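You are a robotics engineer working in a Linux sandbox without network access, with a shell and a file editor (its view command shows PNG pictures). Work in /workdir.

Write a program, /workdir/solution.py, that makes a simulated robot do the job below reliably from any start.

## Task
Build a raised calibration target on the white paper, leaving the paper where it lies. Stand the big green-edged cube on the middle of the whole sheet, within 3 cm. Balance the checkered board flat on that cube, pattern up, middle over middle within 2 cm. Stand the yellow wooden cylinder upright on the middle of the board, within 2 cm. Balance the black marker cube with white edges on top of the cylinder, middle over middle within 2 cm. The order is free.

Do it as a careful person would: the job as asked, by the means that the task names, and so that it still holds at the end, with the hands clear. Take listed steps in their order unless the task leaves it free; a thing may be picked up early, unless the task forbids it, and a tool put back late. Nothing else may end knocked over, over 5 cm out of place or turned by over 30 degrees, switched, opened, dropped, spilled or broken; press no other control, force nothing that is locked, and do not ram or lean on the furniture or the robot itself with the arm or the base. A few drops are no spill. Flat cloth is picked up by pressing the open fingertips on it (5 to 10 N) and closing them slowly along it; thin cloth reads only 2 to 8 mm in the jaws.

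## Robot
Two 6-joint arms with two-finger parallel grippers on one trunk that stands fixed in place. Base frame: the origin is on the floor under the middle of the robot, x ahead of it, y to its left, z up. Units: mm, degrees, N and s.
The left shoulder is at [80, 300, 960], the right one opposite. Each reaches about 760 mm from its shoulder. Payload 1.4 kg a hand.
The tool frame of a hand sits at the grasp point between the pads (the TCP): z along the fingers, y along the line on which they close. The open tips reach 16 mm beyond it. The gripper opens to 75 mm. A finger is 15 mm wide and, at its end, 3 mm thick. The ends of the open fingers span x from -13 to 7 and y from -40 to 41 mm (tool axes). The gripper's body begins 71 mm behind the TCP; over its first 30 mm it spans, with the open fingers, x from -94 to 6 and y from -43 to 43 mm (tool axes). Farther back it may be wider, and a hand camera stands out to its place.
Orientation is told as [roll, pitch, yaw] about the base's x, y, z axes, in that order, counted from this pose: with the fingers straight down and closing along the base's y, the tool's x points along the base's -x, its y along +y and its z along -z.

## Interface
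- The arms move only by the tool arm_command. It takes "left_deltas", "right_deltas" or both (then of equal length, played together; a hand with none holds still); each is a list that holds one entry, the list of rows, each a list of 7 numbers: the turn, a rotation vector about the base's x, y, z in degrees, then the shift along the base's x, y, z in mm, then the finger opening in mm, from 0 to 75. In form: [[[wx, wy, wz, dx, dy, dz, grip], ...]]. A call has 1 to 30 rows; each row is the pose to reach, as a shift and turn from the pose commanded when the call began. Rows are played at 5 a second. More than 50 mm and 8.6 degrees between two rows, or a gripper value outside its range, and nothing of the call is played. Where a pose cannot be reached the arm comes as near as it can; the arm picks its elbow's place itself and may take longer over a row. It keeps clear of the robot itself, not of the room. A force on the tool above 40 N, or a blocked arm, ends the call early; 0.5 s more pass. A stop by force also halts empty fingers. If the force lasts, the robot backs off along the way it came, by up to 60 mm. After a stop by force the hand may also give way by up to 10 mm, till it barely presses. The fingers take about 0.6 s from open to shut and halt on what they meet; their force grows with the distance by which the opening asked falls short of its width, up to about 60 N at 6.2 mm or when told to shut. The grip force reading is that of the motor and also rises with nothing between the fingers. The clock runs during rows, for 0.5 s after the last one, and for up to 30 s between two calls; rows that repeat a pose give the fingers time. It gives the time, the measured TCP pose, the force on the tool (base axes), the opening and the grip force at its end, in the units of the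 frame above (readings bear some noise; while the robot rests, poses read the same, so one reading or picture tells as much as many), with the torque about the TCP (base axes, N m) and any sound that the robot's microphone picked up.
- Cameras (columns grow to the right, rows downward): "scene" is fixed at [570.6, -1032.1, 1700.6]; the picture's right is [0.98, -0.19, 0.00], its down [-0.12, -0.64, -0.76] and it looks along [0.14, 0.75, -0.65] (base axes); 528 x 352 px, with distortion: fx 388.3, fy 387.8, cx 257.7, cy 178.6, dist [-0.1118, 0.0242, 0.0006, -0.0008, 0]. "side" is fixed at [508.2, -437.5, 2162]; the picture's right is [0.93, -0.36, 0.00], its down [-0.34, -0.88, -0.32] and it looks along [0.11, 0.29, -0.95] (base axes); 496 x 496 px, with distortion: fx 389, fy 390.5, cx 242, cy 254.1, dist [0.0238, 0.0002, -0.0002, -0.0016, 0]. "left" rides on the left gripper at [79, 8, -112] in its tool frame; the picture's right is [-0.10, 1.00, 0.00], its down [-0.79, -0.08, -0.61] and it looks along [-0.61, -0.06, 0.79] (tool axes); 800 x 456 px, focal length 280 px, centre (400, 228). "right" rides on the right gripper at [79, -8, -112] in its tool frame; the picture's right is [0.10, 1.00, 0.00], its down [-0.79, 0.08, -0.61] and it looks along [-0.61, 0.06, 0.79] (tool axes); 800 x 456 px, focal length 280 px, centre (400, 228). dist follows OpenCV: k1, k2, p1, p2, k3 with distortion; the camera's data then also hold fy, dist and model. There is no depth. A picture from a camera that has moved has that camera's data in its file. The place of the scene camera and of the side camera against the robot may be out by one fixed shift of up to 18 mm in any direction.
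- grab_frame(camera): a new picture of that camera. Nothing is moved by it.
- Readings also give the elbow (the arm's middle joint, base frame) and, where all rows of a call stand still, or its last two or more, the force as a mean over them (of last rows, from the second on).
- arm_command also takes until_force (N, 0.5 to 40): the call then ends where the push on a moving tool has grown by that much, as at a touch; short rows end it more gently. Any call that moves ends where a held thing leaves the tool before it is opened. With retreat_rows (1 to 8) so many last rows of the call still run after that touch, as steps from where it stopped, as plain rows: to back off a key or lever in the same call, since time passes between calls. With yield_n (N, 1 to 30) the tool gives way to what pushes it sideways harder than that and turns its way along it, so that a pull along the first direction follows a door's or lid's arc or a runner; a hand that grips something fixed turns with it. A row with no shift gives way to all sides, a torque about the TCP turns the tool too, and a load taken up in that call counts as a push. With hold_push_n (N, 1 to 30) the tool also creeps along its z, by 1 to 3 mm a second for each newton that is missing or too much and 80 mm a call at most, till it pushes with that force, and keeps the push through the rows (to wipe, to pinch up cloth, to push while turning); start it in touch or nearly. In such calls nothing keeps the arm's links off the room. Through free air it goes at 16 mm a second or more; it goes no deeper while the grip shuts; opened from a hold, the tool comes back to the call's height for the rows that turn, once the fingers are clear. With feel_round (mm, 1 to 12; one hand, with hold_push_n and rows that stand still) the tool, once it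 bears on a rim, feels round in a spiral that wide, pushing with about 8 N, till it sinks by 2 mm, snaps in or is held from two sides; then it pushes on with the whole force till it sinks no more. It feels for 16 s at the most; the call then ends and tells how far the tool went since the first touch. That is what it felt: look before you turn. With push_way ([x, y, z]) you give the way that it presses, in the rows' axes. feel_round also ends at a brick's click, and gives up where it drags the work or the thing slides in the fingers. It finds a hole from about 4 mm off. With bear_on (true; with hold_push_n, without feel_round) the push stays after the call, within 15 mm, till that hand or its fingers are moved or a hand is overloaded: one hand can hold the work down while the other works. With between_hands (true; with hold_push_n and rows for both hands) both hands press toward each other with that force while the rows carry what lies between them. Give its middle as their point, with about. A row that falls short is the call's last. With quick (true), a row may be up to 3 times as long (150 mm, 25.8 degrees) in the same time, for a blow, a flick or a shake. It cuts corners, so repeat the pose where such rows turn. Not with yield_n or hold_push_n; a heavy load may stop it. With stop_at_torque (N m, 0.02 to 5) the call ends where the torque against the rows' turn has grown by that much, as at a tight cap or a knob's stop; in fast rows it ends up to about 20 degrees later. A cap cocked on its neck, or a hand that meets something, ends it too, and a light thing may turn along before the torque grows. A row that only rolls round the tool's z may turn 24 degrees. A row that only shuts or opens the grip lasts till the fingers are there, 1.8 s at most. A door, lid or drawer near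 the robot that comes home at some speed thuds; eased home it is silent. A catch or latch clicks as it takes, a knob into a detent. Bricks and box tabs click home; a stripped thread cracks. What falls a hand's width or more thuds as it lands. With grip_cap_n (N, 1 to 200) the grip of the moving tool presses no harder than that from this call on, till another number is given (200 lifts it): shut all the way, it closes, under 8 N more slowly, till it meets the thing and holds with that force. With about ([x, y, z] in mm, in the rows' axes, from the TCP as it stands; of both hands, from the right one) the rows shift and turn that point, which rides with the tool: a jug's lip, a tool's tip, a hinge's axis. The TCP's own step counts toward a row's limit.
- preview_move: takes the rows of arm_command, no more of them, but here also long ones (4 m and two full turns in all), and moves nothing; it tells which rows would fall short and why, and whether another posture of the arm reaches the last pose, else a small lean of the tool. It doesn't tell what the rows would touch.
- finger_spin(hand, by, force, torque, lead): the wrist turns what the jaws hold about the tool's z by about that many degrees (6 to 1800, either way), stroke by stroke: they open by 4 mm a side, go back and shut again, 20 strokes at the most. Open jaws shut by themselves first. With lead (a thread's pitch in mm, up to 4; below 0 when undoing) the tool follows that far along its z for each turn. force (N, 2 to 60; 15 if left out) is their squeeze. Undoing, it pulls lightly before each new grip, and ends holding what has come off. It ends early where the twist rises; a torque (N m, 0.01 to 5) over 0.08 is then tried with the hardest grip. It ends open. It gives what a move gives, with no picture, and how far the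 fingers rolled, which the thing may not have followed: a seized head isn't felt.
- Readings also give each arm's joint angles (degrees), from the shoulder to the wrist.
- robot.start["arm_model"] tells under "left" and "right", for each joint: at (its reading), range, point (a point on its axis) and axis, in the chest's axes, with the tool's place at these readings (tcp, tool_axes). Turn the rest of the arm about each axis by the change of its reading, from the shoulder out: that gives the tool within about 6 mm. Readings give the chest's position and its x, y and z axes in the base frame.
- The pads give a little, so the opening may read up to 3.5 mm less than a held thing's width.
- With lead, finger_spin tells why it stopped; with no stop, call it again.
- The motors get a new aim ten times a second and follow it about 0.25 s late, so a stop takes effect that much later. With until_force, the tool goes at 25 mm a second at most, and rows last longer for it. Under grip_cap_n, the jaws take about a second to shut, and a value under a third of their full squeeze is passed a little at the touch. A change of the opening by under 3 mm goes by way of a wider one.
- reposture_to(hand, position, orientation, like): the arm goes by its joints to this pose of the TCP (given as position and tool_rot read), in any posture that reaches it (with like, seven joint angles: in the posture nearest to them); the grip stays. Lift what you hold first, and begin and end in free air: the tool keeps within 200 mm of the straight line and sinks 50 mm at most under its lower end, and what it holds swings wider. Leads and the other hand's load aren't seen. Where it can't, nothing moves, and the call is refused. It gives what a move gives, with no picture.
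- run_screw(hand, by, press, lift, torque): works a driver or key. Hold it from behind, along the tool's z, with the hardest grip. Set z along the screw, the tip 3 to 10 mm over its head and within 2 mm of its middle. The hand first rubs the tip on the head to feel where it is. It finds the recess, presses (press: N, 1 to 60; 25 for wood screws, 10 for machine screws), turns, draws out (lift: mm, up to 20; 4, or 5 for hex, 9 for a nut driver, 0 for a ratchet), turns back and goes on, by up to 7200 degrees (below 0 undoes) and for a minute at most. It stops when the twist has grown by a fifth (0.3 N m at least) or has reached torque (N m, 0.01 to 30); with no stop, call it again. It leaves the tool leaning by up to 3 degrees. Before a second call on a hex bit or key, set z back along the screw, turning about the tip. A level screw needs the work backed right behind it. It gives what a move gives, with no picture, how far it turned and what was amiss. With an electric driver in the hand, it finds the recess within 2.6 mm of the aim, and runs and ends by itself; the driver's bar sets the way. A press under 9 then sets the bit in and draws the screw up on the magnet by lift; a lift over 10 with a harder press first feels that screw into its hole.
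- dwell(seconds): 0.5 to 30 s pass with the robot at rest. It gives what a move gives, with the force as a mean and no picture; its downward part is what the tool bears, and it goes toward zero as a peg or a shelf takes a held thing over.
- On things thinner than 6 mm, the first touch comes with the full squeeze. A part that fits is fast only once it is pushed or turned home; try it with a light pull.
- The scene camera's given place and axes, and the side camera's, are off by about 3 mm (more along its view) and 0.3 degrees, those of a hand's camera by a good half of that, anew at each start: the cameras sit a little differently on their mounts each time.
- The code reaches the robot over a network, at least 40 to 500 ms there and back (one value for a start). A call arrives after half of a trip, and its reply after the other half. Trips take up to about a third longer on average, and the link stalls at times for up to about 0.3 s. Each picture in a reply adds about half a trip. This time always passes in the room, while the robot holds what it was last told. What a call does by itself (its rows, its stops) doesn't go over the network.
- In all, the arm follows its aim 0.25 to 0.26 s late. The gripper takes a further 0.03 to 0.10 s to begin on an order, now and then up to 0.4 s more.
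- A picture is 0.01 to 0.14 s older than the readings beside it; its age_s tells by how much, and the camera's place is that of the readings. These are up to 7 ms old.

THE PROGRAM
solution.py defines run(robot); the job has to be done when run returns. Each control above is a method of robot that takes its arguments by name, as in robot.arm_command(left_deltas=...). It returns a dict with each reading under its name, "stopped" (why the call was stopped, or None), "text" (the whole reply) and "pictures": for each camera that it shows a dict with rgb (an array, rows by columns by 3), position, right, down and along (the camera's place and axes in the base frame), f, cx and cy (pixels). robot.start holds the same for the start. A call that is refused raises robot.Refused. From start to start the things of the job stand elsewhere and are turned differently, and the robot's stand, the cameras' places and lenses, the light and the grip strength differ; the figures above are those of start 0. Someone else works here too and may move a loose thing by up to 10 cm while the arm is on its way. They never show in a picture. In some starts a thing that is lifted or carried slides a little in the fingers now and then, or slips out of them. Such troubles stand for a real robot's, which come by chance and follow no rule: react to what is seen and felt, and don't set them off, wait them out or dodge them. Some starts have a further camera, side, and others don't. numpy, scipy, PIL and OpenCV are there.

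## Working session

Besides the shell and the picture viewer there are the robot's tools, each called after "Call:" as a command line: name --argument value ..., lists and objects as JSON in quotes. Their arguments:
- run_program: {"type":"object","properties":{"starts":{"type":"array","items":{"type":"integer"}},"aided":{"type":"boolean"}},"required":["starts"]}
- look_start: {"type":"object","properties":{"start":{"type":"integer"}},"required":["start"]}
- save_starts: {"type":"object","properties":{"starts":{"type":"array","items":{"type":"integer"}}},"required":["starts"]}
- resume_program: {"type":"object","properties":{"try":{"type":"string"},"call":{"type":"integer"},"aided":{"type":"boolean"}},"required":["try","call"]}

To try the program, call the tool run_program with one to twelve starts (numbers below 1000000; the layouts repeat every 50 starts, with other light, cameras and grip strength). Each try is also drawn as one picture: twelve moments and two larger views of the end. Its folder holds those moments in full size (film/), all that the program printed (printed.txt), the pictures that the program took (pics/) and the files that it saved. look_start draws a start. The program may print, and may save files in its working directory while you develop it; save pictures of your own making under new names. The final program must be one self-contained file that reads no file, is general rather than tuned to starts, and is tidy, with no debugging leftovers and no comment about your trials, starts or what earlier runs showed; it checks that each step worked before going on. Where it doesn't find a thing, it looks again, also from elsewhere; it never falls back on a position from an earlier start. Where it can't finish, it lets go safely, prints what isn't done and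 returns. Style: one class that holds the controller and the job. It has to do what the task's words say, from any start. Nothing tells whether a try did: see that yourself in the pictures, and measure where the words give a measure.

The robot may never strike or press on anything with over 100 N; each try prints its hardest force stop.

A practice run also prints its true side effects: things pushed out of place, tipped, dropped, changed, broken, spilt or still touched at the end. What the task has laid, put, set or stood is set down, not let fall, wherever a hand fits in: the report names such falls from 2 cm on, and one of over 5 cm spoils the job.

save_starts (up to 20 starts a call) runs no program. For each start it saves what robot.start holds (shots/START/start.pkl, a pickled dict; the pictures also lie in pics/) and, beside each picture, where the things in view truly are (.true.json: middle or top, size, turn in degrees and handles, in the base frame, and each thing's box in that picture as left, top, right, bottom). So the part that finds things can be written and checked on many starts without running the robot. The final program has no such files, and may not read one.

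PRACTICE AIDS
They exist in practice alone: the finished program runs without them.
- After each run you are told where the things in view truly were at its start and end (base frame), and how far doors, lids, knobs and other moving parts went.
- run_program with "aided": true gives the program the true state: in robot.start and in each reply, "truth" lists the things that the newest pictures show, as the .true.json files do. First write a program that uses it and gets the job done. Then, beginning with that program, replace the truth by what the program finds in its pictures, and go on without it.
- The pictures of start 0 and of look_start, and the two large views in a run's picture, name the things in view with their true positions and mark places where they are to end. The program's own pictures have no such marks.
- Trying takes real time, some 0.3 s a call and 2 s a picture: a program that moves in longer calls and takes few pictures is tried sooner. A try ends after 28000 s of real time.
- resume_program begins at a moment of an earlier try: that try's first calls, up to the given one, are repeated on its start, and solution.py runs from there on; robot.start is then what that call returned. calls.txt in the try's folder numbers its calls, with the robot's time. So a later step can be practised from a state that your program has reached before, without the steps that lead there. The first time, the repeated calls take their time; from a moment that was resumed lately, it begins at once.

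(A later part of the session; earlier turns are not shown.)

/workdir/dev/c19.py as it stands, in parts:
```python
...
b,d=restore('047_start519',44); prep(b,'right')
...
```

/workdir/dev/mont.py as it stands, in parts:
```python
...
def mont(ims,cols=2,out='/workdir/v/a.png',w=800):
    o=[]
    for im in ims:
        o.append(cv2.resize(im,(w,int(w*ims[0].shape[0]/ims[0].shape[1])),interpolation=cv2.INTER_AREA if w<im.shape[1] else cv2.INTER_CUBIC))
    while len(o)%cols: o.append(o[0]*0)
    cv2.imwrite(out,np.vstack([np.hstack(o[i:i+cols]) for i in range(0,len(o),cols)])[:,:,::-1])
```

```bash
cd /workdir; cmp solution.py dev/final_051.py && echo same; ls runs/051_start807; cat runs/051_start807/calls.txt | cut -c1-160 | sed -n 100,150p
```

```text
same
calls.txt
film
film.png
pics
printed.txt
solution.py
100 209.0 s arm_command
101 209.1 s grab_frame
102 211.7 s arm_command
103 211.8 s grab_frame
104 217.6 s arm_command
105 221.5 s arm_command
106 222.3 s arm_command
107 224.9 s arm_command
108 225.1 s grab_frame
109 228.8 s arm_command
110 228.9 s grab_frame
111 232.5 s arm_command
112 234.5 s arm_command
113 234.6 s grab_frame
114 238.3 s arm_command
115 241.3 s arm_command
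116 245.0 s arm_command
117 245.2 s grab_frame
118 249.5 s arm_command
119 249.6 s grab_frame
120 253.6 s arm_command
121 255.6 s arm_command
122 257.3 s arm_command
123 259.7 s arm_command
124 262.7 s arm_command
125 262.8 s grab_frame
126 268.4 s arm_command
127 269.5 s arm_command
128 274.7 s arm_command
129 274.8 s grab_frame
130 278.4 s arm_command
131 278.5 s grab_frame
132 281.6 s arm_command
133 281.7 s grab_frame
134 284.4 s arm_command
135 287.0 s arm_command
136 289.1 s arm_command
137 292.0 s arm_command
138 297.3 s arm_command
139 302.0 s arm_command
140 302.1 s grab_frame
141 307.6 s arm_command
142 308.7 s arm_command
143 313.5 s arm_command
144 313.7 s grab_frame
145 316.7 s arm_command
146 316.9 s grab_frame
147 319.8 s arm_command
148 319.9 s grab_frame
149 322.4 s arm_command
150 325.0 s arm_command
```

View /workdir/runs/051_start807/film.png

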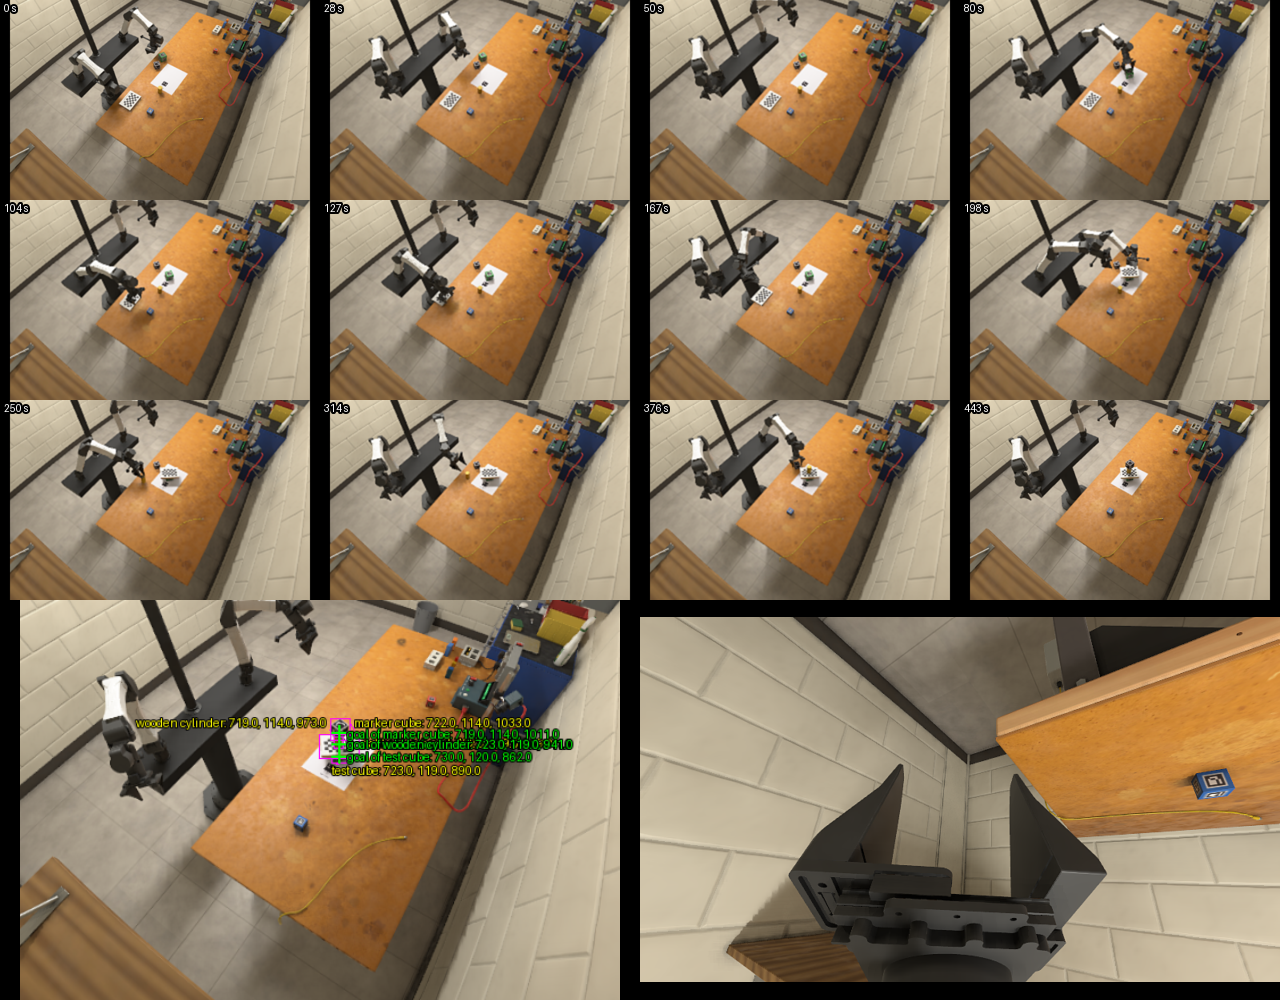

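```bash
cd /workdir; ls runs/051_start807/pics | grep png | tail -32 | tr '\n' ' '; cat dev/mont.py; python3 - <<'E'
import numpy as np
R={800:((630,20),(631,17),(633,19),(635,21),(638,20)),801:((630,-30),(632,-32),(632,-32),(632,-30),(635,-29)),802:((630,20),(632,17),(632,18),(637,21),(641,19)),
803:((630,20),(629,19),(628,20),(630,22),(632,22)),804:((630,20),(631,19),(631,20),(637,23),(640,22)),805:((580,-30),(582,-32),(583,-32),(584,-30),(585,-30)),
806:((630,-30),(633,-31),(630,-31),(630,-29),(630,-29)),807:((730,120),(723,119),(722,119),(719,114),(722,114)),808:((630,20),(630,20),(629,21),(630,23),(632,25)),
809:((630,20),(632,18),(632,19),(635,21),(638,20)),810:((580,-30),(583,-32),(583,-31),(586,-29),(586,-29)),811:((630,20),(633,19),(631,19),(632,19),(634,19))}
for k,v in R.items(): print(k,np.hypot(*np.diff(np.array(v,float),axis=0).T).round(1))
E
```

```text
129_right.png 135_right.png 137_right.png 141_right.png 145_right.png 148_right.png 155_right.png 159_left.png 162_left.png 164_left.png 172_right.png 177_left.png 179_left.png 181_left.png 185_left.png 188_right.png 190_left.png 192_right.png 199_left.png 203_left.png 205_left.png 208_left.png 212_left.png 214_left.png 220_left.png 223_left.png 225_left.png 228_left.png 233_left.png 235_left.png 240_left.png 242_left.png import cv2,numpy as np
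def mont(ims,cols=2,out='/workdir/v/a.png',w=800):
    o=[]
    for im in ims:
        o.append(cv2.resize(im,(w,int(w*ims[0].shape[0]/ims[0].shape[1])),interpolation=cv2.INTER_AREA if w<im.shape[1] else cv2.INTER_CUBIC))
    while len(o)%cols: o.append(o[0]*0)
    cv2.imwrite(out,np.vstack([np.hstack(o[i:i+cols]) for i in range(0,len(o),cols)])[:,:,::-1])
800 [3.2 2.8 2.8 3.2]
801 [2.8 0.  2.  3.2]
802 [3.6 1.  5.8 4.5]
803 [1.4 1.4 2.8 2. ]
804 [1.4 1.  6.7 3.2]
805 [2.8 1.  2.2 1. ]
806 [3.2 3.  2.  0. ]
807 [7.1 1.  5.8 3. ]
808 [0.  1.4 2.2 2.8]
809 [2.8 1.  3.6 3.2]
810 [3.6 1.  3.6 0. ]
811 [3.2 2.  1.  2. ]
```

```bash
cd /workdir/dev; python3 - <<'E'
import cv2,glob
from mont import mont
P='/workdir/runs/051_start807/pics/'
fs=['155_right','159_left','162_left','164_left','172_right','177_left','179_left','181_left']
ims=[]
for f in fs:
    im=cv2.imread(P+f+'.png')[:,:,::-1].copy(); cv2.putText(im,f,(5,445),0,.8,(255,255,0),2); ims.append(im)
mont(ims,2,'/workdir/v/a.png',640)
ims=[]
for s in range(800,812):
    f=sorted(glob.glob(f'/workdir/runs/051_start{s}/pics/*.png'))[-1]
    im=cv2.imread(f)[:,:,::-1].copy(); cv2.putText(im,str(s),(5,445),0,1,(255,255,0),2); ims.append(im)
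mont(ims,3,'/workdir/v/b.png',560)
E
```

```text
(no output)
```

View /workdir/v/a.png

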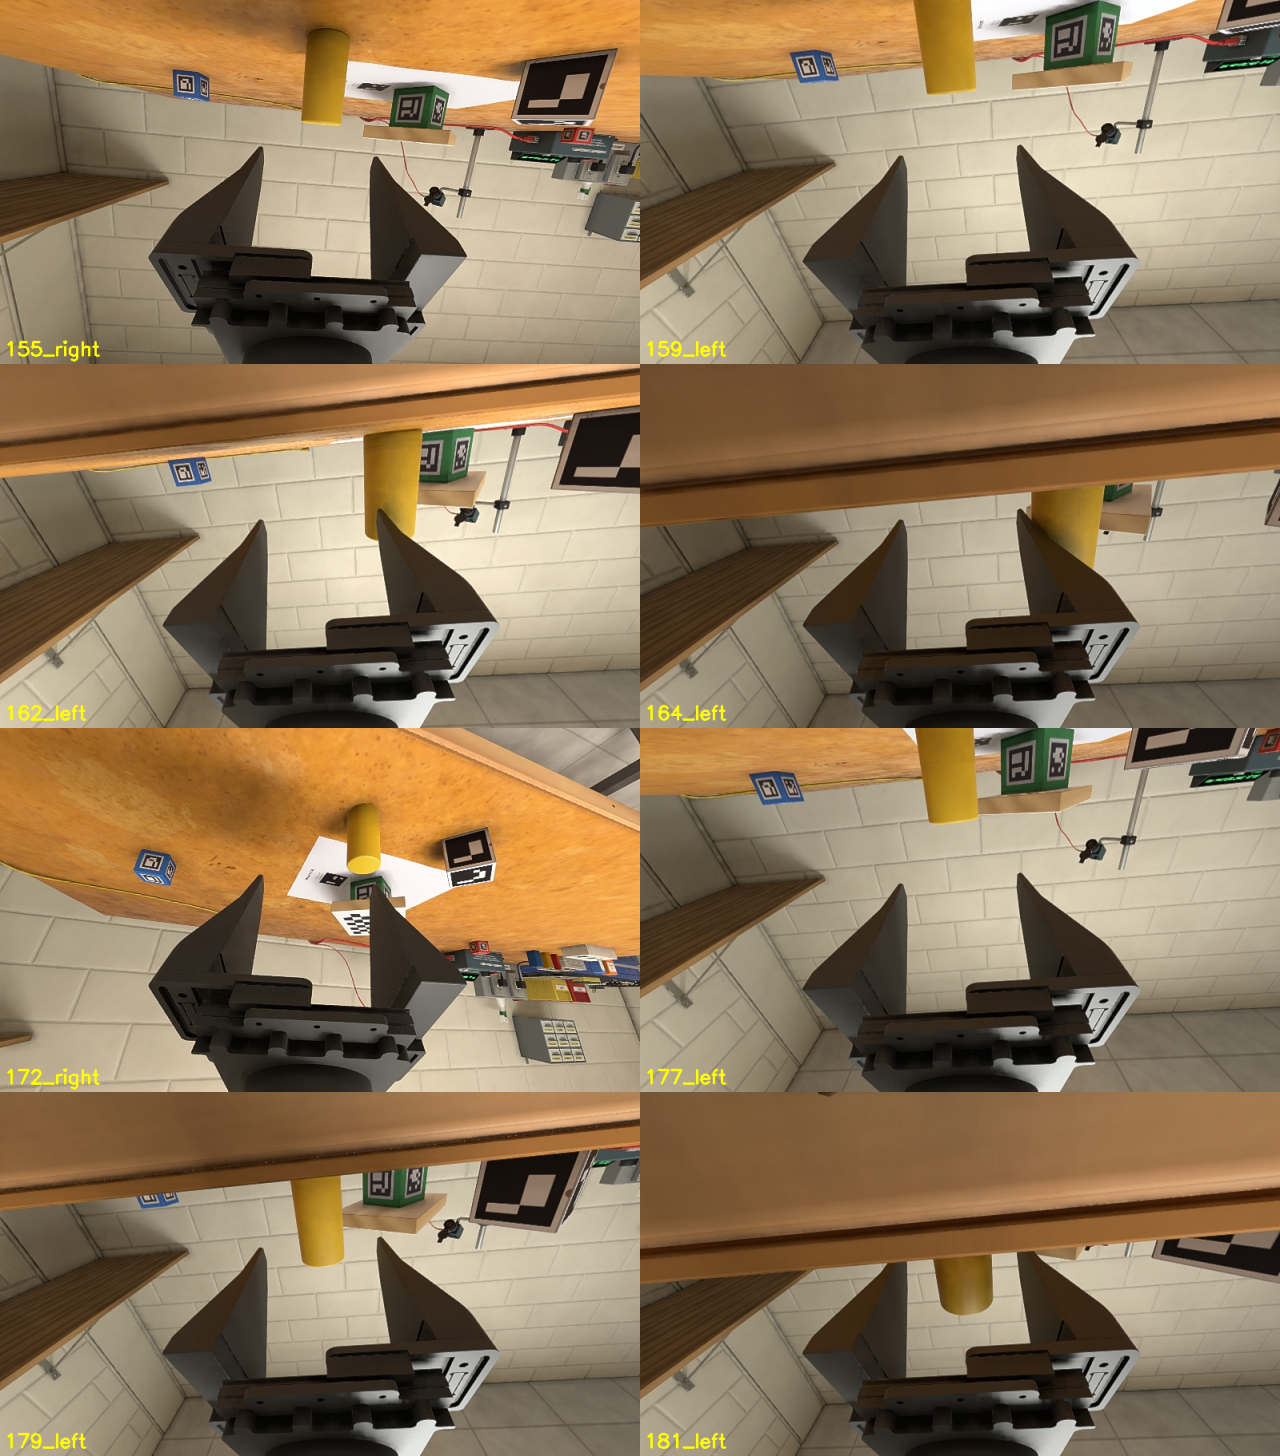

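View /workdir/v/b.png

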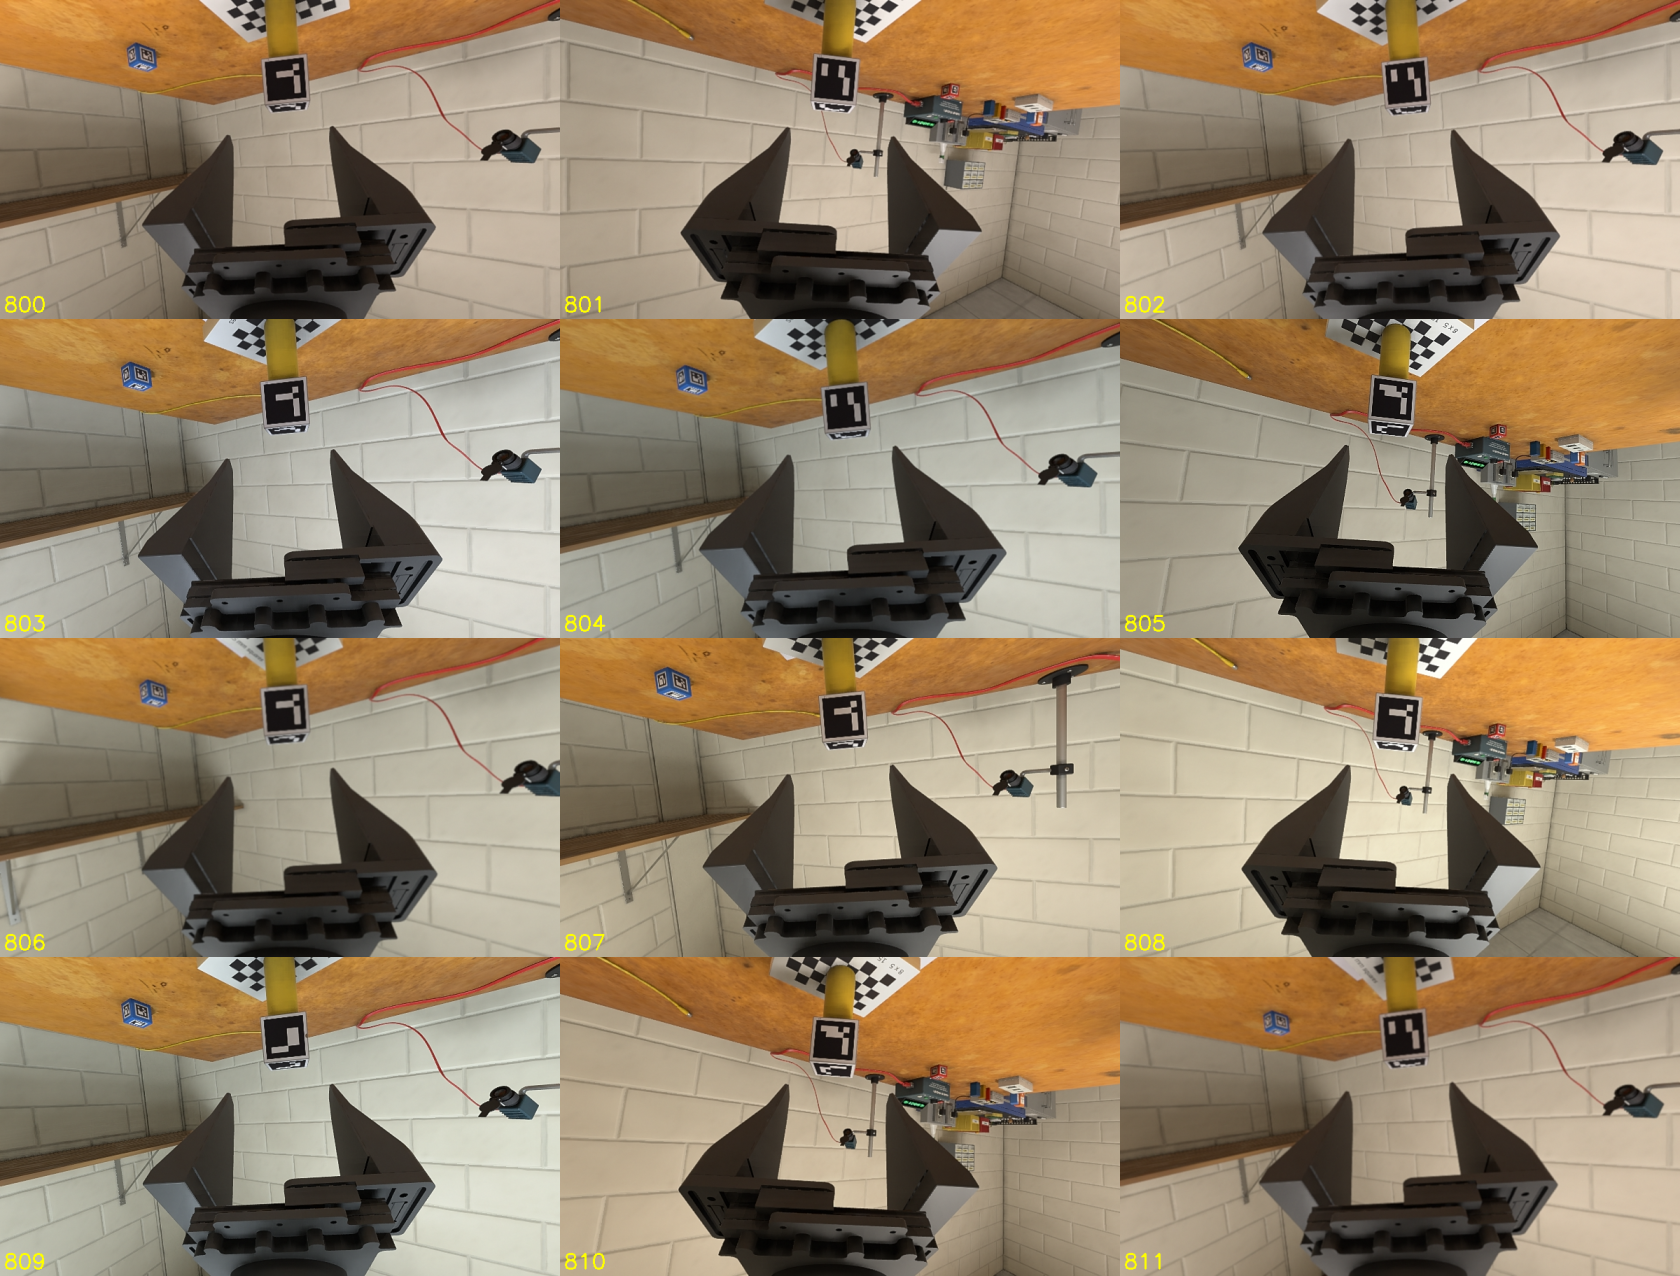

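```bash
cd /workdir; cat dev/p3_sense.py
```

```text
# ---------------------------------------------------------------- the controller and the job

class TowerBuilder:
    """Finds the things, keeps the arms calibrated, and stacks the four layers."""

    def __init__(self, robot):
        self.robot = robot
        self.note(robot.start)
        self.command = dict(self.measured)
        self.opening = dict.fromkeys(SIDE, OPEN)
        self.sag = {hand: np.zeros(6) for hand in SIDE}
        self.mount = {hand: inverse(self.measured[hand]) @ picture_pose(robot.start["pictures"][hand])
                      for hand in SIDE}
        self.errors = {hand: np.zeros(len(ARM_SPREAD)) for hand in SIDE}
        self.covariance = np.diag(np.r_[ARM_SPREAD, ARM_SPREAD, np.ones(6 * len(SIZE))] ** 2)
        self.things = {}
        self.held = {}
        self.taken_from = None
        self.doubted = set()
        self.fallen = set()
        self.alarms = dict.fromkeys(SIZE, 0)
        self.edge = NEAREST_EDGE
        self.random = np.random.default_rng(0)
        self.unrest = 0.0
        self.relays = dict.fromkeys(LAYERS, 0)
        self.placings = dict.fromkeys(LAYERS, 0)
        self.failed_placings = 0

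    # ------------------------------------------------------------ where the arms are

    def note(self, reply):
        self.reading = reply
        self.measured = {hand: read_pose(reply, hand) for hand in SIDE}

    def joints(self, hand):
        return arm_joints(inverse(FOOT[hand]) @ self.measured[hand])

    def width(self, hand):
        return self.reading[f"{hand}_gripper_width"]

    def links(self, hand, joints, errors=None):
        """True poses of elbow, forearm's end, wrist and tool at these joint readings."""
        errors = self.errors[hand] if errors is None else errors
        foot = nudged(FOOT[hand], errors[BASE])
        return [foot @ frame for frame in arm_frames(joints + errors[ZEROS] + errors[PLAY])]

    def tool(self, hand):
        return self.links(hand, self.joints(hand))[-1]

    def camera(self, hand, joints, errors):
        return self.links(hand, joints, errors)[-1] @ nudged(self.mount[hand], errors[MOUNT])

    def joints_for(self, hand, tool):
        """The joint readings at which the tool truly has this pose."""
        errors = self.errors[hand]
        return arm_joints(inverse(nudged(FOOT[hand], errors[BASE])) @ tool) - errors[ZEROS] - errors[PLAY]

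    # ------------------------------------------------------------ where the things are

    def scene(self):
        """The poses of all known things, those in a hand included."""
        return {**self.things, **{name: self.tool(hand) @ inverse(grip)
                                  for hand, (name, grip) in self.held.items()}}

    def level_under(self, name, pose):
        """The height of what a thing at this pose rests on."""
        level = BENCH_Z
        for other, lower in self.things.items():
            probe = np.r_[pose[:2, 3], lower[2, 3]]
            if other != name and lower[2, 3] < pose[2, 3] - 20 and thing_distance(other, lower, probe) < 3:
                level = max(level, top_of(other, lower))
        return level

    def resting(self, name, pose):
        """The nearest pose in which the thing stands flat, or the cylinder lies, on what is under it."""
        if lying(name, pose):
            turn = about("z", bearing(pose[:3, 2])) @ about("y", 90)
        else:
            turn = about("z", bearing(likest(name, pose, np.eye(4))[:3, 0]))
        return shift([*pose[:2, 3], self.level_under(name, pose) - bottom_of(name, turn)]) @ turn

    def forget(self, slot, spread):
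        self.covariance[slot, :] = self.covariance[:, slot] = 0
        self.covariance[slot, slot] = np.diag(np.square(spread))

    def assume(self, name, pose, spread):
        self.things[name] = pose
        self.forget(SLOT[name], spread)

    def loosen(self, hand, kept, fresh):
        """Lets the joints sit anew in their play: a part of the old error is kept, and fresh variance comes in."""
        start = SLOT[hand].start
        self.errors[hand][PLAY] *= kept
        play = slice(start + PLAY.start, start + PLAY.stop)
        self.covariance[play, :] *= kept
        self.covariance[:, play] *= kept
        self.covariance[play, play] += np.diag(ARM_SPREAD[PLAY] ** 2) * fresh

    def sensitivity(self, view, name, pose):
        """How the pose at which a thing is seen changes with the filter's state."""
        matrix = np.zeros((6, len(self.covariance)))
        matrix[:, SLOT[name]] = np.eye(6)
        matrix[:, SLOT[view["hand"]]] = -view["drift"]
        matrix[:3, SLOT[view["hand"]]] -= np.radians(
            np.cross(view["drift"][3:].T, pose[:3, 3] - view["pose"][:3, 3])).T
        return matrix

    def fuse(self, view, name, fit):
        """Kalman update with one fit; False if it does not agree with what is known."""
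        pose = self.things[name]
        seen = step_between(pose, likest(name, fit["pose"], pose))
        ray = pose[:3, 3] - view["pose"][:3, 3]
        noise = np.linalg.inv(fit["information"] + np.eye(6) * 1e-4) * 2 + np.diag(FIT_FLOOR[name] ** 2)
        noise[:3, :3] += np.outer(ray, ray) * (FIT_FLOOR[name][0] * 0.01) ** 2
        matrix = self.sensitivity(view, name, pose)
        weight = np.linalg.inv(matrix @ self.covariance @ matrix.T + noise)
        if seen @ weight @ seen > 28:
            return False
        gain = self.covariance @ matrix.T @ weight
        change, keep = gain @ seen, np.eye(len(gain)) - gain @ matrix
        self.covariance = keep @ self.covariance @ keep.T + gain @ noise @ gain.T
        for hand in SIDE:
            self.errors[hand] += change[SLOT[hand]]
        self.things = {other: nudged(pose, change[SLOT[other]]) for other, pose in self.things.items()}
        return True

    def adopt(self, view, name, fit):
        """Takes a fit as the new place of a thing: resting if that agrees, else as it is seen."""
        before = dict(self.things), self.covariance.copy()
        if lying(name, fit["pose"]) and name in self.things:
            fit["pose"] = toppled(fit["pose"], self.things[name])
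        self.assume(name, self.resting(name, fit["pose"]), ANYWHERE_FLAT)
        for play in (0, 20):
            self.loosen(view["hand"], 1, play)
            if self.fuse(view, name, fit):
                return True
        if name != "paper" and convincing(fit, 0.9) and bottom_of(name, fit["pose"]) > BENCH_Z - 4:
            self.assume(name, fit["pose"], ANYWHERE)
            return self.fuse(view, name, fit)
        self.things, self.covariance = before
        return False

    def expected_spread(self, view, name, pose, own):
        """Covariance of the pose at which a thing should appear, given its own spread."""
        matrix = self.sensitivity(view, name, pose)
        matrix[:, SLOT[name]] = 0
        return matrix @ self.covariance @ matrix.T + np.diag(np.square(own))

    def aliases(self, view, fit):
        """Fits of the board a square or two away from this one."""
        spread = self.expected_spread(view, "board", fit["pose"], [4, 4, 2, 2, 2, 3])
        return [fit_pose(view, "board", fit["pose"] @ step, spread, 4) for step in CHECKER_ALIASES]

    def track(self, view, name):
        """Fits a thing near the pose at which it is expected."""
        pose = self.things[name]
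        spread = self.expected_spread(view, name, pose, [3, 3, 1, 1, 1, 3])
        scale = view["f"] / max(distance(pose, view["pose"]), 80)
        reach = 2.5 * scale * np.sqrt(np.diag(spread)[:3].max())
        fit = best_fit([fit_pose(view, name, pose, spread, pixels) for pixels in (4, max(reach, 9))], 0.7)
        rival = best_fit(self.aliases(view, fit), 0.95) if name == "board" and fit and fit["share"] < 0.9 else None
        return rival if rival and rival["merit"] > fit["merit"] + 0.35 else fit

    def credible(self, name, pose, fit):
        """A held thing cannot sink into its support, and the farther it has slid, the better it has to fit."""
        return (convincing(fit, 0.7) and fit["share"] >= 0.7 + 0.005 * distance(fit["pose"], pose)
                and fit["pose"][2, 3] > self.resting(name, pose)[2, 3] - 5)

    def track_held(self, view, holder):
        """Fits a thing between the pads, where it can only slide or swivel. False if it is not seen."""
        (name, grip), tool = self.held[holder], self.tool(holder)
        pose = tool @ inverse(grip)
        if judge_pose(view, name, pose)["length"] < 50:
            return False
        axes = np.kron(np.eye(2), tool[:3, :3])
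        firm = [4, 1.5, 4, 0.3, 0.3, 0.3] if holder == view["hand"] else [5, 4, 5, 1.5, 2, 1.5]
        spreads = [axes @ np.diag(np.square(firm) + [0, 0, 0, 0, swivel ** 2, 0]) @ axes.T for swivel in (0, 6)]
        best = None
        for slide in range(0, 31, 6):
            steps = {(x, 0, z, 0, 0, 0) for x, z in product(range(-slide, slide + 1, 6), repeat=2)
                     if max(abs(x), abs(z)) == slide}
            fits = [fit_pose(view, name, nudged(pose, axes @ step), spread, 9)
                    for step, spread in product(steps, spreads)]
            for fit in fits[1::2]:
                if fit:
                    fit["merit"] -= 0.15
            best = best_fit([best, *(fit for fit in fits if self.credible(name, pose, fit))], 0.7)
            if slide >= 6 and convincing(best, 0.85):
                break
        if best:
            self.held[holder] = name, inverse(likest(name, best["pose"], pose)) @ tool
        return best is not None

    def search(self, view, name):
        """Fits a thing to each patch of its colour, wherever it may have come to rest."""
        levels = [BENCH_Z] + [top_of(other, pose) for other, pose in self.things.items()
                              if other in LAYERS and name in LAYERS[LAYERS.index(other) + 1:][:2]]
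        fits = []
        for level, turns, channel in product(levels, RESTING_TURNS[name], BLOB_CHANNELS[name]):
            for place in blob_middles(view, name, channel, level - bottom_of(name, turns[0])):
                if any(thing_distance(other, pose, place) < 5 for other, pose in view["things"].items()
                       if other not in (name, "paper")):
                    continue
                for guess in shift(place) @ turns:
                    spread = self.expected_spread(view, name, guess, [25, 25, 2, 2, 2, 15])
                    fits.append(fit_pose(view, name, guess, spread, 30))
        best = best_fit(fits, 0.4)
        if best and name == "board":
            fits += self.aliases(view, best)
        best = best_fit(fits, 0.8)
        return best if best and part_in_sight(view, name, best["pose"]) > 0.6 else None

    def take_view(self, hand):
        """A new picture of a hand's camera, with the way its pose depends on the arm's errors."""
        picture = self.robot.grab_frame(camera=hand)["pictures"][hand]
        self.measured[hand] = picture_pose(picture) @ inverse(self.mount[hand])
        self.loosen(hand, 0.5, 3 if hand in self.held else 0.75)
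        view = make_view(picture, self.mount[hand], self.width(hand))
        joints, errors = self.joints(hand), self.errors[hand]
        camera = self.camera(hand, joints, errors)
        view.update(hand=hand, pose=camera, drift=np.array(
            [step_between(camera, self.camera(hand, joints, errors + step)) * 10
             for step in np.eye(len(errors)) * 0.1]).T)
        mask_spheres(view, *self.spheres(OTHER[hand], self.joints(OTHER[hand]), self.width(OTHER[hand])))
        return view

    def missed(self, view, name, wanted):
        """Whether a thing for which no fit was found has to be searched for in this picture."""
        pose = self.things[name]
        return (wanted or part_in_sight(view, name, pose) > 0.7) and not borne_out(view, name, pose)

    def look(self, hand, *wanted):
        """Takes a picture and updates all that it shows. Gives the names of the things seen."""
        view = self.take_view(hand)
        joints, errors, wanted = self.joints(hand), self.errors[hand], {*wanted, *self.doubted}
        holders = {name: holder for holder, (name, _) in self.held.items()}
        seen = set()
        for name in sorted(SIZE, key=lambda name: (name in holders, name not in self.things)):
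            view["pose"], view["things"] = self.camera(hand, joints, errors), self.scene()
            known = name in self.things
            fit = self.track(view, name) if known else None
            if name in holders:
                if self.track_held(view, holders[name]):
                    seen.add(name)
            elif fit and self.fuse(view, name, fit):
                seen.add(name)
            elif fit or not known or self.missed(view, name, name in wanted):
                fit = best_fit([fit, self.search(view, name)], 0.8)
                if fit and self.adopt(view, name, fit):
                    seen.add(name)
                elif known and name not in self.doubted and self.alarms[name] < 3 \
                        and vacated(view, name, self.things[name]):
                    self.alarms[name] += 1
                    self.doubted.add(name)
        view["pose"], view["things"] = self.camera(hand, joints, errors), self.scene()
        edge = find_front_edge(view) if seen - set(holders) and "board" in view["things"] else None
        if edge is not None and ("edge" in wanted or abs(edge - self.edge) < 8):
            self.edge = edge
            seen.add("edge")
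        self.doubted -= seen
        return seen
```

```bash
cd /workdir; cat dev/p2_vision.py
```

```text
# ---------------------------------------------------------------- vision

# The picture channel in which a thing stands out from the bench, and those that hint at it.
OUTLINE_CHANNEL = {"board": "pale", "green": "green", "marker": "pale", "cylinder": "yellow",
                   "blue": "blue"}
BLOB_CHANNELS = {"paper": ["white"], "board": ["dark", "white"], "green": ["green"],
                 "marker": ["dark", "pale"], "cylinder": ["yellow"], "blue": ["blue"]}
HUES = set(OUTLINE_CHANNEL.values())
LEAST_SLOPE, CLEAR_SLOPE, LEAST_CLIMB = 4.0, 15.0, 12.0
VENEER = 5.0  # So far down the bench's front has the colour of its top.

# The least error of a fitted pose, and the turns from which a search sets out.
FIT_FLOOR = {name: np.repeat(floor, 3) for name, floor in {
    "paper": (0.6, 0.3), "board": (0.4, 0.25), "green": (0.4, 0.5), "marker": (0.4, 0.5),
    "cylinder": (1.2, 2.0), "blue": (1.0, 1.5)}.items()}
RESTING_TURNS = {
    "paper": [about("z", range(0, 180, 30))], "board": [about("z", range(0, 360, 30))],
    "cylinder": [np.eye(4)[None], about("z", range(0, 180, 30)) @ about("y", 90)],
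    **{name: [about("z", range(0, 90, 18))] for name in ("green", "marker", "blue")}}
# Steps that bring the board's squares onto themselves, and so can deceive a fit.
CHECKER_ALIASES = [shift([15 * i, 15 * j + 12 * flip, 0]) @ about("z", 180 * flip)
                   for i, j, flip in product(range(-2, 3), range(-2, 3), (0, 1))
                   if (i + j + flip) % 2 == 0 and abs(i) + abs(j) <= 2]


def frame_edges(middle, half, spacing, outward, gap):
    """Edge samples round a rectangle: point, way to the brighter side, face normal, spacing, gap.

    The gap is how far off the edge may be searched before a like one comes.
    """
    rows = []
    for axis, side in product((0, 1), (-1, 1)):
        count = max(2, round(2 * half[1 - axis] / spacing))
        for along in (np.arange(count) + 0.5) / count * 2 - 1:
            point, way = np.array(middle, float), np.zeros(3)
            point[axis] += side * half[axis]
            point[1 - axis] += along * (half[1 - axis] - 1)
            way[axis] = side * outward
            rows.append([*point, *way, 0, 0, 1, spacing, gap])
    return np.array(rows)


def cube_print(name, squares):
    face = np.vstack([frame_edges((0, 0, SIZE[name][2] / 2), (half, half), 4, outward, gap)
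                      for half, outward, gap in squares])
    return np.vstack([np.hstack([face[:, i:i + 3] @ turn[:3, :3].T for i in (0, 3, 6)] + [face[:, 9:]])
                      for turn in CUBE_TURNS[:6]])


PRINTED = {
    "paper": ("white", frame_edges((0, 0, 0), SIZE["paper"] / 2, 8, -1, 60)),
    "board": ("grey", np.vstack([frame_edges((15 * i - 52.5, 15 * j - 24, 9), (7.5, 7.5), 7, 1, 12)
                                 for i in range(8) for j in range(5) if (i + j) % 2 == 0])),
    "green": ("grey", cube_print("green", [(16, 1, 5), (20, -1, 4.5)])),
    "marker": ("grey", cube_print("marker", [(21, 1, 6)])),
}


def picture_pose(picture):
    pose = shift(picture["position"])
    axes = np.array([picture["right"], picture["down"], picture["along"]], float).T
    pose[:3, :3] = Rotation.from_matrix(axes).as_matrix()
    return pose


def project(view, points):
    """Pixels and depths of points in the base frame."""
    local = (points - view["pose"][:3, 3]) @ view["pose"][:3, :3]
    return local[..., :2] / np.maximum(local[..., 2:], 1) * view["f"] + view["centre"], local[..., 2]


def sample(image, pixels):
    pixels = np.atleast_2d(pixels[..., 0]).astype("f4"), np.atleast_2d(pixels[..., 1]).astype("f4")
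    return cv2.remap(image, *pixels, cv2.INTER_LINEAR, borderMode=cv2.BORDER_REPLICATE)


def make_view(picture, mount, opening):
    """A hand camera's picture as channels, with a mask of what its own hand leaves free."""
    rgb = cv2.GaussianBlur(picture["rgb"].astype("f4"), (0, 0), 0.7)
    r, g, b = np.moveaxis(rgb, -1, 0)
    warm = np.maximum(r, g)
    view = {
        "f": picture["f"], "centre": np.array([picture["cx"], picture["cy"]]) - 0.5,
        "pose": mount, "mount": mount, "opening": opening,
        "rgb": rgb, "grey": 70 * np.log(rgb.mean(axis=2) + 12), "white": rgb.min(axis=2), "dark": 255 - rgb.max(axis=2),
        "pale": 120 * np.minimum((b + 8) / (warm + 8), 1),
        "green": 150 * np.maximum((g - np.maximum(r, b)) / (g + 20), -0.1),
        "blue": 150 * np.maximum((b - warm) / (b + 20), -0.1),
        "yellow": 250 * np.maximum((np.minimum(r, g) - b) / (warm + 20), 0.3),
    }
    finger = np.array([(7, 0, 17), (-13, 0, 17), (7, 4, 17), (7, 27, -58), (7, 27, -75),
                       (7, 0, -75), (-85, 0, -60)]) + [0, opening / 2, 0]
    body = np.array(list(product((-94, 7), (-60, 60), (-125, -62))))
    hidden = np.zeros(rgb.shape[:2], np.uint8)
    for part in (finger, finger * [1, -1, 1], body):
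        cv2.fillConvexPoly(hidden, cv2.convexHull(project(view, part)[0].astype(np.int32)), 1)
    hidden[[0, -1]] = hidden[:, [0, -1]] = 1
    view["free"] = 1 - cv2.dilate(hidden, np.ones((9, 9), np.uint8))
    wood = (view["free"] > 0) & (r > g * 1.15) & (g > b * 1.5) & (r > 80)
    view["wood"] = {key: float(np.median(view[key][wood])) if wood.any() else 0.0
                    for key in ("white", "dark", "pale", "yellow")}
    return view


def mask_spheres(view, middles, radii):
    """Marks what these spheres may hide as not free."""
    for pixel, depth, radius in zip(*project(view, middles), radii):
        if depth > 20:
            cv2.circle(view["free"], tuple(pixel.astype(int).tolist()), int(view["f"] * (radius + 4) / depth), 0, -1)


def in_sight(view, points, name=None):
    """Which points lie in the picture, behind neither the hand nor another thing."""
    pixels, depth = project(view, points)
    in_hand = carry_points(view["mount"] @ inverse(view["pose"]), points)
    in_jaws = box_distance(in_hand, np.array([60, view["opening"] / 2 + 2, 55])) < 0
    visible = (depth > 20) & ((sample(view["free"], pixels).reshape(depth.shape) > 0) | in_jaws)
    for other, pose in view["things"].items():
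        if other not in (name, "paper"):
            local = (points - pose[:3, 3]) @ pose[:3, :3]
            ray = (view["pose"][:3, 3] - points) @ pose[:3, :3] + 1e-9
            half = SIZE[other] / 2 + [1.5, 1.5, -2]
            near, far = np.sort([(-half - local) / ray, (half - local) / ray], axis=0)
            visible &= np.maximum(near.max(axis=-1), 0) >= np.minimum(far.min(axis=-1), 1)
    return visible


def printed_edges(view, name, pose):
    """Visible samples of the print: point, normal in the picture, and length, gap and probe in pixels."""
    table = PRINTED[name][1]
    points = carry_points(pose, table[:, :3])
    way, facing = table[:, 3:6] @ pose[:3, :3].T, table[:, 6:9] @ pose[:3, :3].T
    ray = view["pose"][:3, 3] - points
    pixels = project(view, points)[0]
    along = project(view, points + np.cross(way, facing))[0] - pixels
    length = np.linalg.norm(along, axis=1) + 1e-9
    normals = along[:, ::-1] * [1, -1] / length[:, None]
    across = (normals * (project(view, points + way)[0] - pixels)).sum(axis=1)
    gaps = np.abs(across) * table[:, 10]
    keep = ((ray * facing).sum(axis=1) > 0.12 * np.linalg.norm(ray, axis=1)) & (gaps > 2.2)
    edges = np.column_stack([points, normals * np.sign(across)[:, None], length * table[:, 9], gaps,
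                             np.minimum(gaps / 4, 3)])
    return edges[keep & in_sight(view, points, name)]


def outline_edges(view, name, pose):
    """Visible samples of the silhouette (of the board: its white top), in the same form."""
    points = carry_points(pose, corners(name)[1::2] if name == "board" else corners(name))
    pixels, depth = project(view, points)
    if depth.min() < 20:
        return np.empty((0, 8))
    hull = cv2.convexHull(pixels.astype("f4"), returnPoints=False).ravel()
    rows, probe = [], np.clip(4 * view["f"] / depth.mean(), 2.5, 9)
    for i, j in zip(hull, np.roll(hull, 1)):
        along = pixels[j] - pixels[i]
        length = np.hypot(*along) + 1e-9
        normal = np.array([along[1], -along[0]]) / length
        normal *= np.sign(normal @ (pixels.mean(axis=0) - pixels[i]))
        count = min(int(length / 5) + 1, 30)
        rows += [[*(points[i] + (points[j] - points[i]) * (k + 0.5) / count), *normal, length / count, 40, probe]
                 for k in range(count)]
    edges = np.array(rows)
    return edges[in_sight(view, edges[:, :3], name)]


def match_edges(view, channel, edges, reach):
    """How far along its normal each sample finds its edge in the picture; nan where it finds none.

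    An edge lies where the colour changes fastest. The channel has to climb across it, unless it
    is a clear silhouette. That climb is the second row of the result.
    """
    if not len(edges):
        return np.empty((2, 0))
    offsets = np.arange(-reach - 1, reach + 1.01, 0.5)
    normals, gaps, probes = edges[:, None, 3:5], edges[:, 6:7], edges[:, None, 7:]
    pixels = project(view, edges[:, :3])[0][:, None] + normals * offsets[:, None]
    colour = sample(view["rgb"], pixels)
    slope = np.linalg.norm(colour[:, 2:] - colour[:, :-2], axis=-1)
    before, here, after = slope[:, :-2], slope[:, 1:-1], slope[:, 2:]
    pixels, offsets = pixels[:, 2:-2], offsets[2:-2]
    climb = (sample(view[channel], pixels + normals * probes)
             - sample(view[channel], pixels - normals * np.minimum(probes, 3)))
    plausible = (climb > LEAST_CLIMB) | ((here > CLEAR_SLOPE) & (climb > -LEAST_CLIMB) & (channel in HUES))
    peak = (here >= before) & (here >= after) & (here > LEAST_SLOPE) & plausible & (np.abs(offsets) <= gaps)
    merit = peak * np.maximum(climb, LEAST_CLIMB) * np.sqrt(here) * np.exp(-0.5 * (offsets / reach) ** 2)
    best = np.arange(len(edges)), merit.argmax(axis=1)
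    bend = np.minimum((before - 2 * here + after)[best], -1e-3)
    found = np.where(peak[best], offsets[best[1]] + 0.25 * (before - after)[best] / bend, np.nan)
    return np.array([found, climb[best]])


def edge_sets(view, name, pose):
    """Channel and samples of a thing's edges; the set that proves the thing best comes first."""
    sets = [(PRINTED[name][0], printed_edges(view, name, pose))] if name in PRINTED else []
    if name in OUTLINE_CHANNEL:
        sets.append((OUTLINE_CHANNEL[name], outline_edges(view, name, pose)))
    return sets


def fit_pose(view, name, guess, spread, reach):
    """Fits a thing's edges to the picture, searching from `reach` pixels down to two.

    Gives the pose, its information matrix and its judgement. `spread` is the guess's covariance.
    """
    pose, prior, information = guess, np.linalg.inv(spread), np.zeros((6, 6))
    reaches = [r for r in (30, 22, 16, 12, 9, 6, 4) if r <= reach] + [3, 2, 2]
    for reach in reaches:
        sets = edge_sets(view, name, pose)
        if len(sets) == 2 and reach > 8 and len(sets[1][1]) > 10:
            sets = sets[1:]
        edges = np.vstack([edges for _, edges in sets])
        found = np.concatenate([match_edges(view, *each, reach)[0] for each in sets])
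        trust = np.concatenate([np.full(len(e), 0.1 if k else 1.0) for k, (_, e) in enumerate(sets)])
        trust *= np.minimum(edges[:, 5] / 5, 1)
        edges, trust, found = (a[np.isfinite(found)] for a in (edges, trust, found))
        if len(edges) < 8:
            return None
        pixels, depth = project(view, edges[:, :3])
        normals = edges[:, 3:5]
        outward = (normals * (pixels - view["centre"])).sum(axis=1)
        gain = np.column_stack([normals * view["f"], -outward]) / depth[:, None] @ view["pose"][:3, :3].T
        gain = np.hstack([gain, np.radians(np.cross(edges[:, :3] - pose[:3, 3], gain))])
        noise, step = max(0.6, reach / 4), np.zeros(6)
        for softness in (3, 1.5, 1):
            weight = trust / (noise ** 2 + ((found - gain @ step) / softness) ** 2)
            information = gain.T @ (gain * weight[:, None])
            step = np.linalg.solve(information + prior,
                                   gain.T @ (weight * found) + prior @ step_between(pose, guess))
        pose = nudged(pose, step)
    return {"pose": pose, "information": information, **judge_pose(view, name, pose)}


def judge_pose(view, name, pose):
    """The share of a thing's edges that the picture bears out, their length, and a merit to compare by."""
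    slack = max(1.2, 0.6 * view["f"] / distance(pose, view["pose"]))
    shares, lengths, merit = [], [], 0.0
    for k, (channel, edges) in enumerate(edge_sets(view, name, pose)):
        found, climb = match_edges(view, channel, edges, 3)
        good = edges[:, 5] * (np.abs(found) < slack + 0.8 * k) / (edges[:, 5].sum() + 1e-9)
        shares.append(good.sum())
        lengths.append(edges[:, 5].sum())
        merit += (0.5 if k else 1) * good @ (1 + np.tanh(climb / 150))
        if channel == "green" or (channel in HUES and not k):
            shares[0] *= good @ (climb > LEAST_CLIMB) > 0.3
    return {"share": shares[0], "merit": merit, "length": lengths[0]}


def convincing(fit, share):
    return fit is not None and fit["share"] >= share and fit["length"] >= 100


def best_fit(fits, share):
    return max((fit for fit in fits if convincing(fit, share)), key=lambda fit: fit["merit"], default=None)


def part_in_sight(view, name, pose):
    return in_sight(view, carry_points(pose, skin(name)), name).mean()


def vacated(view, name, pose):
    """Whether the picture, taken from near by and above the bench, shows that a thing is not at this pose."""
    if distance(pose, view["pose"]) > 300 or view["pose"][2, 3] < BENCH_Z + 25:
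        return False
    verdict = judge_pose(view, name, pose)
    return verdict["share"] < 0.15 and verdict["length"] > (150 if part_in_sight(view, name, pose) > 0.7 else 1500)


def borne_out(view, name, pose):
    """Whether the picture agrees with a pose, even if it shows too little for a fit."""
    verdict = judge_pose(view, name, pose)
    return verdict["share"] > 0.7 and verdict["length"] > 40


def blob_middles(view, name, channel, height):
    """Places at this height where the picture has a patch of about the thing's colour and size."""
    wood = view["wood"]
    level = {"white": wood["white"] * 1.3 + 55, "dark": 255 - (255 - wood["dark"]) * 0.5,
             "pale": wood["pale"] + 30, "yellow": wood["yellow"] + 28, "green": 15, "blue": 25}[channel]
    mask = ((view[channel] > level) & (view["free"] > 0)).astype(np.uint8)
    if channel != "white":
        mask = cv2.morphologyEx(mask, cv2.MORPH_CLOSE, np.ones((9, 9), np.uint8))
    mask = cv2.morphologyEx(mask, cv2.MORPH_OPEN, np.ones((3, 3), np.uint8))
    camera, places = view["pose"], []
    for contour in cv2.findContours(mask, cv2.RETR_EXTERNAL, cv2.CHAIN_APPROX_SIMPLE)[0]:
        hull = cv2.convexHull(contour)[:, 0]
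        rays = np.column_stack([(hull - view["centre"]) / view["f"], np.ones(len(hull))]) @ camera[:3, :3].T
        if cv2.contourArea(hull) < 120 or rays[:, 2].max() > -0.03 or camera[2, 3] < height + 10:
            continue
        patch = (camera[:2, 3] + rays[:, :2] * (height - camera[2, 3]) / rays[:, 2:]).astype("f4")
        place = np.r_[cv2.minAreaRect(patch)[0], height]
        whole = project(view, corners(name) + place)[0].astype("f4")
        part = cv2.contourArea(hull) / (cv2.contourArea(cv2.convexHull(whole)) + 1e-9)
        if 0.2 < part < 1.8 and 280 < place[0] < 1000 and abs(place[1]) < 650:
            places.append(place)
    return places


def find_front_edge(view):
    """The x at which the bench's top begins, or None if the picture does not show it well."""
    xs, ys = np.arange(240, 640, 0.5), np.arange(-450, 450, 6.0)
    points = np.stack(np.meshgrid(xs, ys, [BENCH_Z]), axis=-1)[:, :, 0]
    pixels, depth = project(view, points)
    usable = in_sight(view, points) & (depth < 450)
    wood = sample(view["pale"], pixels) < view["wood"]["pale"] + 11
    samples = []
    for seen, top in zip(usable, wood):
        runs = np.convolve(seen & top, np.ones(30), "valid") == 30
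        first = runs.argmax()
        if runs.any() and first >= 30 and seen[first - 30:first].all() and top[first - 30:first].mean() < 0.3:
            samples.append(xs[first])
    if len(samples) < 15:
        return None
    edge = np.median(samples)
    slant = (edge - view["pose"][0, 3]) / (view["pose"][2, 3] - BENCH_Z)
    agreed = np.mean(np.abs(samples - edge) < 3) > 0.7 and abs(slant) < 0.9
    return edge + VENEER * max(slant, 0) if agreed else None
```

```bash
cd /workdir; ls -d runs/* | sed 's/_start.*//' | uniq -c | tail -22 | tr '\n' ';'; echo; for r in 040 041 042 044 045 046 047 048 049 050; do echo $r $(ls runs/${r}_*/look*.pkl 2>/dev/null | wc -l); done; nproc; df -h /workdir | tail -1; cat dev/c23.py | head -40; grep -n "make_view\|in_sight(" dev/p*.py
```

```text
      6 runs/030;      1 runs/031;      1 runs/032;      1 runs/033;      1 runs/034;      1 runs/035;     12 runs/036;      1 runs/037;     11 runs/038;     12 runs/039;     12 runs/040;     12 runs/041;     12 runs/042;     12 runs/043;      1 runs/044;      1 runs/045;      1 runs/046;      3 runs/047;     12 runs/048;     12 runs/049;     11 runs/050;     12 runs/051;
040 342
041 563
042 0
044 0
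045 0
046 0
047 146
048 1219
049 649
050 523
2
/dev/vda        252G   20G   63G  24% /
exec(open('load.py').read())
import re
from multiprocessing import Pool
def one(r):
    k=None; out=[]; done=set()
    for l in open(f'/workdir/runs/{r}/log.txt'):
        m=re.search(r'look(\d+) ',l)
        if m: k=int(m.group(1))
        m=re.search(r'PLAN (green|cylinder|marker) (\w+) (\w+) ease (\S+) pitch (\d+).*grip (.*)',l)
        if 'Setback' in l or 'FALSE' in l: break
        if m and m.group(1) not in done:
            b,d=restore(r,k); b.look(d['hand'],*d['wanted']); n=b.next_layer(); done.add(n); t=time.time(); p=b.plan_step(n)
            if 'tool' not in p: continue
            out.append('%s %-8s old %-6s %s p%s %-18s new %-8s %-6s %.2f p%d %s %.1fs'%(r,*m.group(1,2,4,5,6),p['name'],'relay' if p.get('relay') else 'direct',p['ease'],np.degrees(np.arccos(-p['tool'][2,2])),p['grip'][:3,3],time.time()-t))
    return out
R_=sorted(os.path.basename(p) for p in glob.glob('/workdir/runs/04[189]_*'))
with Pool(2) as P:
    for l in sorted(sum(P.map(one,R_),[]),key=lambda l:l.split()[1]): print(l[4:])
dev/p2_vision.py:78:def make_view(picture, mount, opening):
dev/p2_vision.py:113:def in_sight(view, points, name=None):
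dev/p2_vision.py:144:    return edges[keep & in_sight(view, points, name)]
dev/p2_vision.py:164:    return edges[in_sight(view, edges[:, :3], name)]
dev/p2_vision.py:257:def part_in_sight(view, name, pose):
dev/p2_vision.py:258:    return in_sight(view, carry_points(pose, skin(name)), name).mean()
dev/p2_vision.py:266:    return verdict["share"] < 0.15 and verdict["length"] > (150 if part_in_sight(view, name, pose) > 0.7 else 1500)
dev/p2_vision.py:304:    usable = in_sight(view, points) & (depth < 450)
dev/p3_sense.py:213:        return best if best and part_in_sight(view, name, best["pose"]) > 0.6 else None
dev/p3_sense.py:220:        view = make_view(picture, self.mount[hand], self.width(hand))
dev/p3_sense.py:232:        return (wanted or part_in_sight(view, name, pose) > 0.7) and not borne_out(view, name, pose)
```

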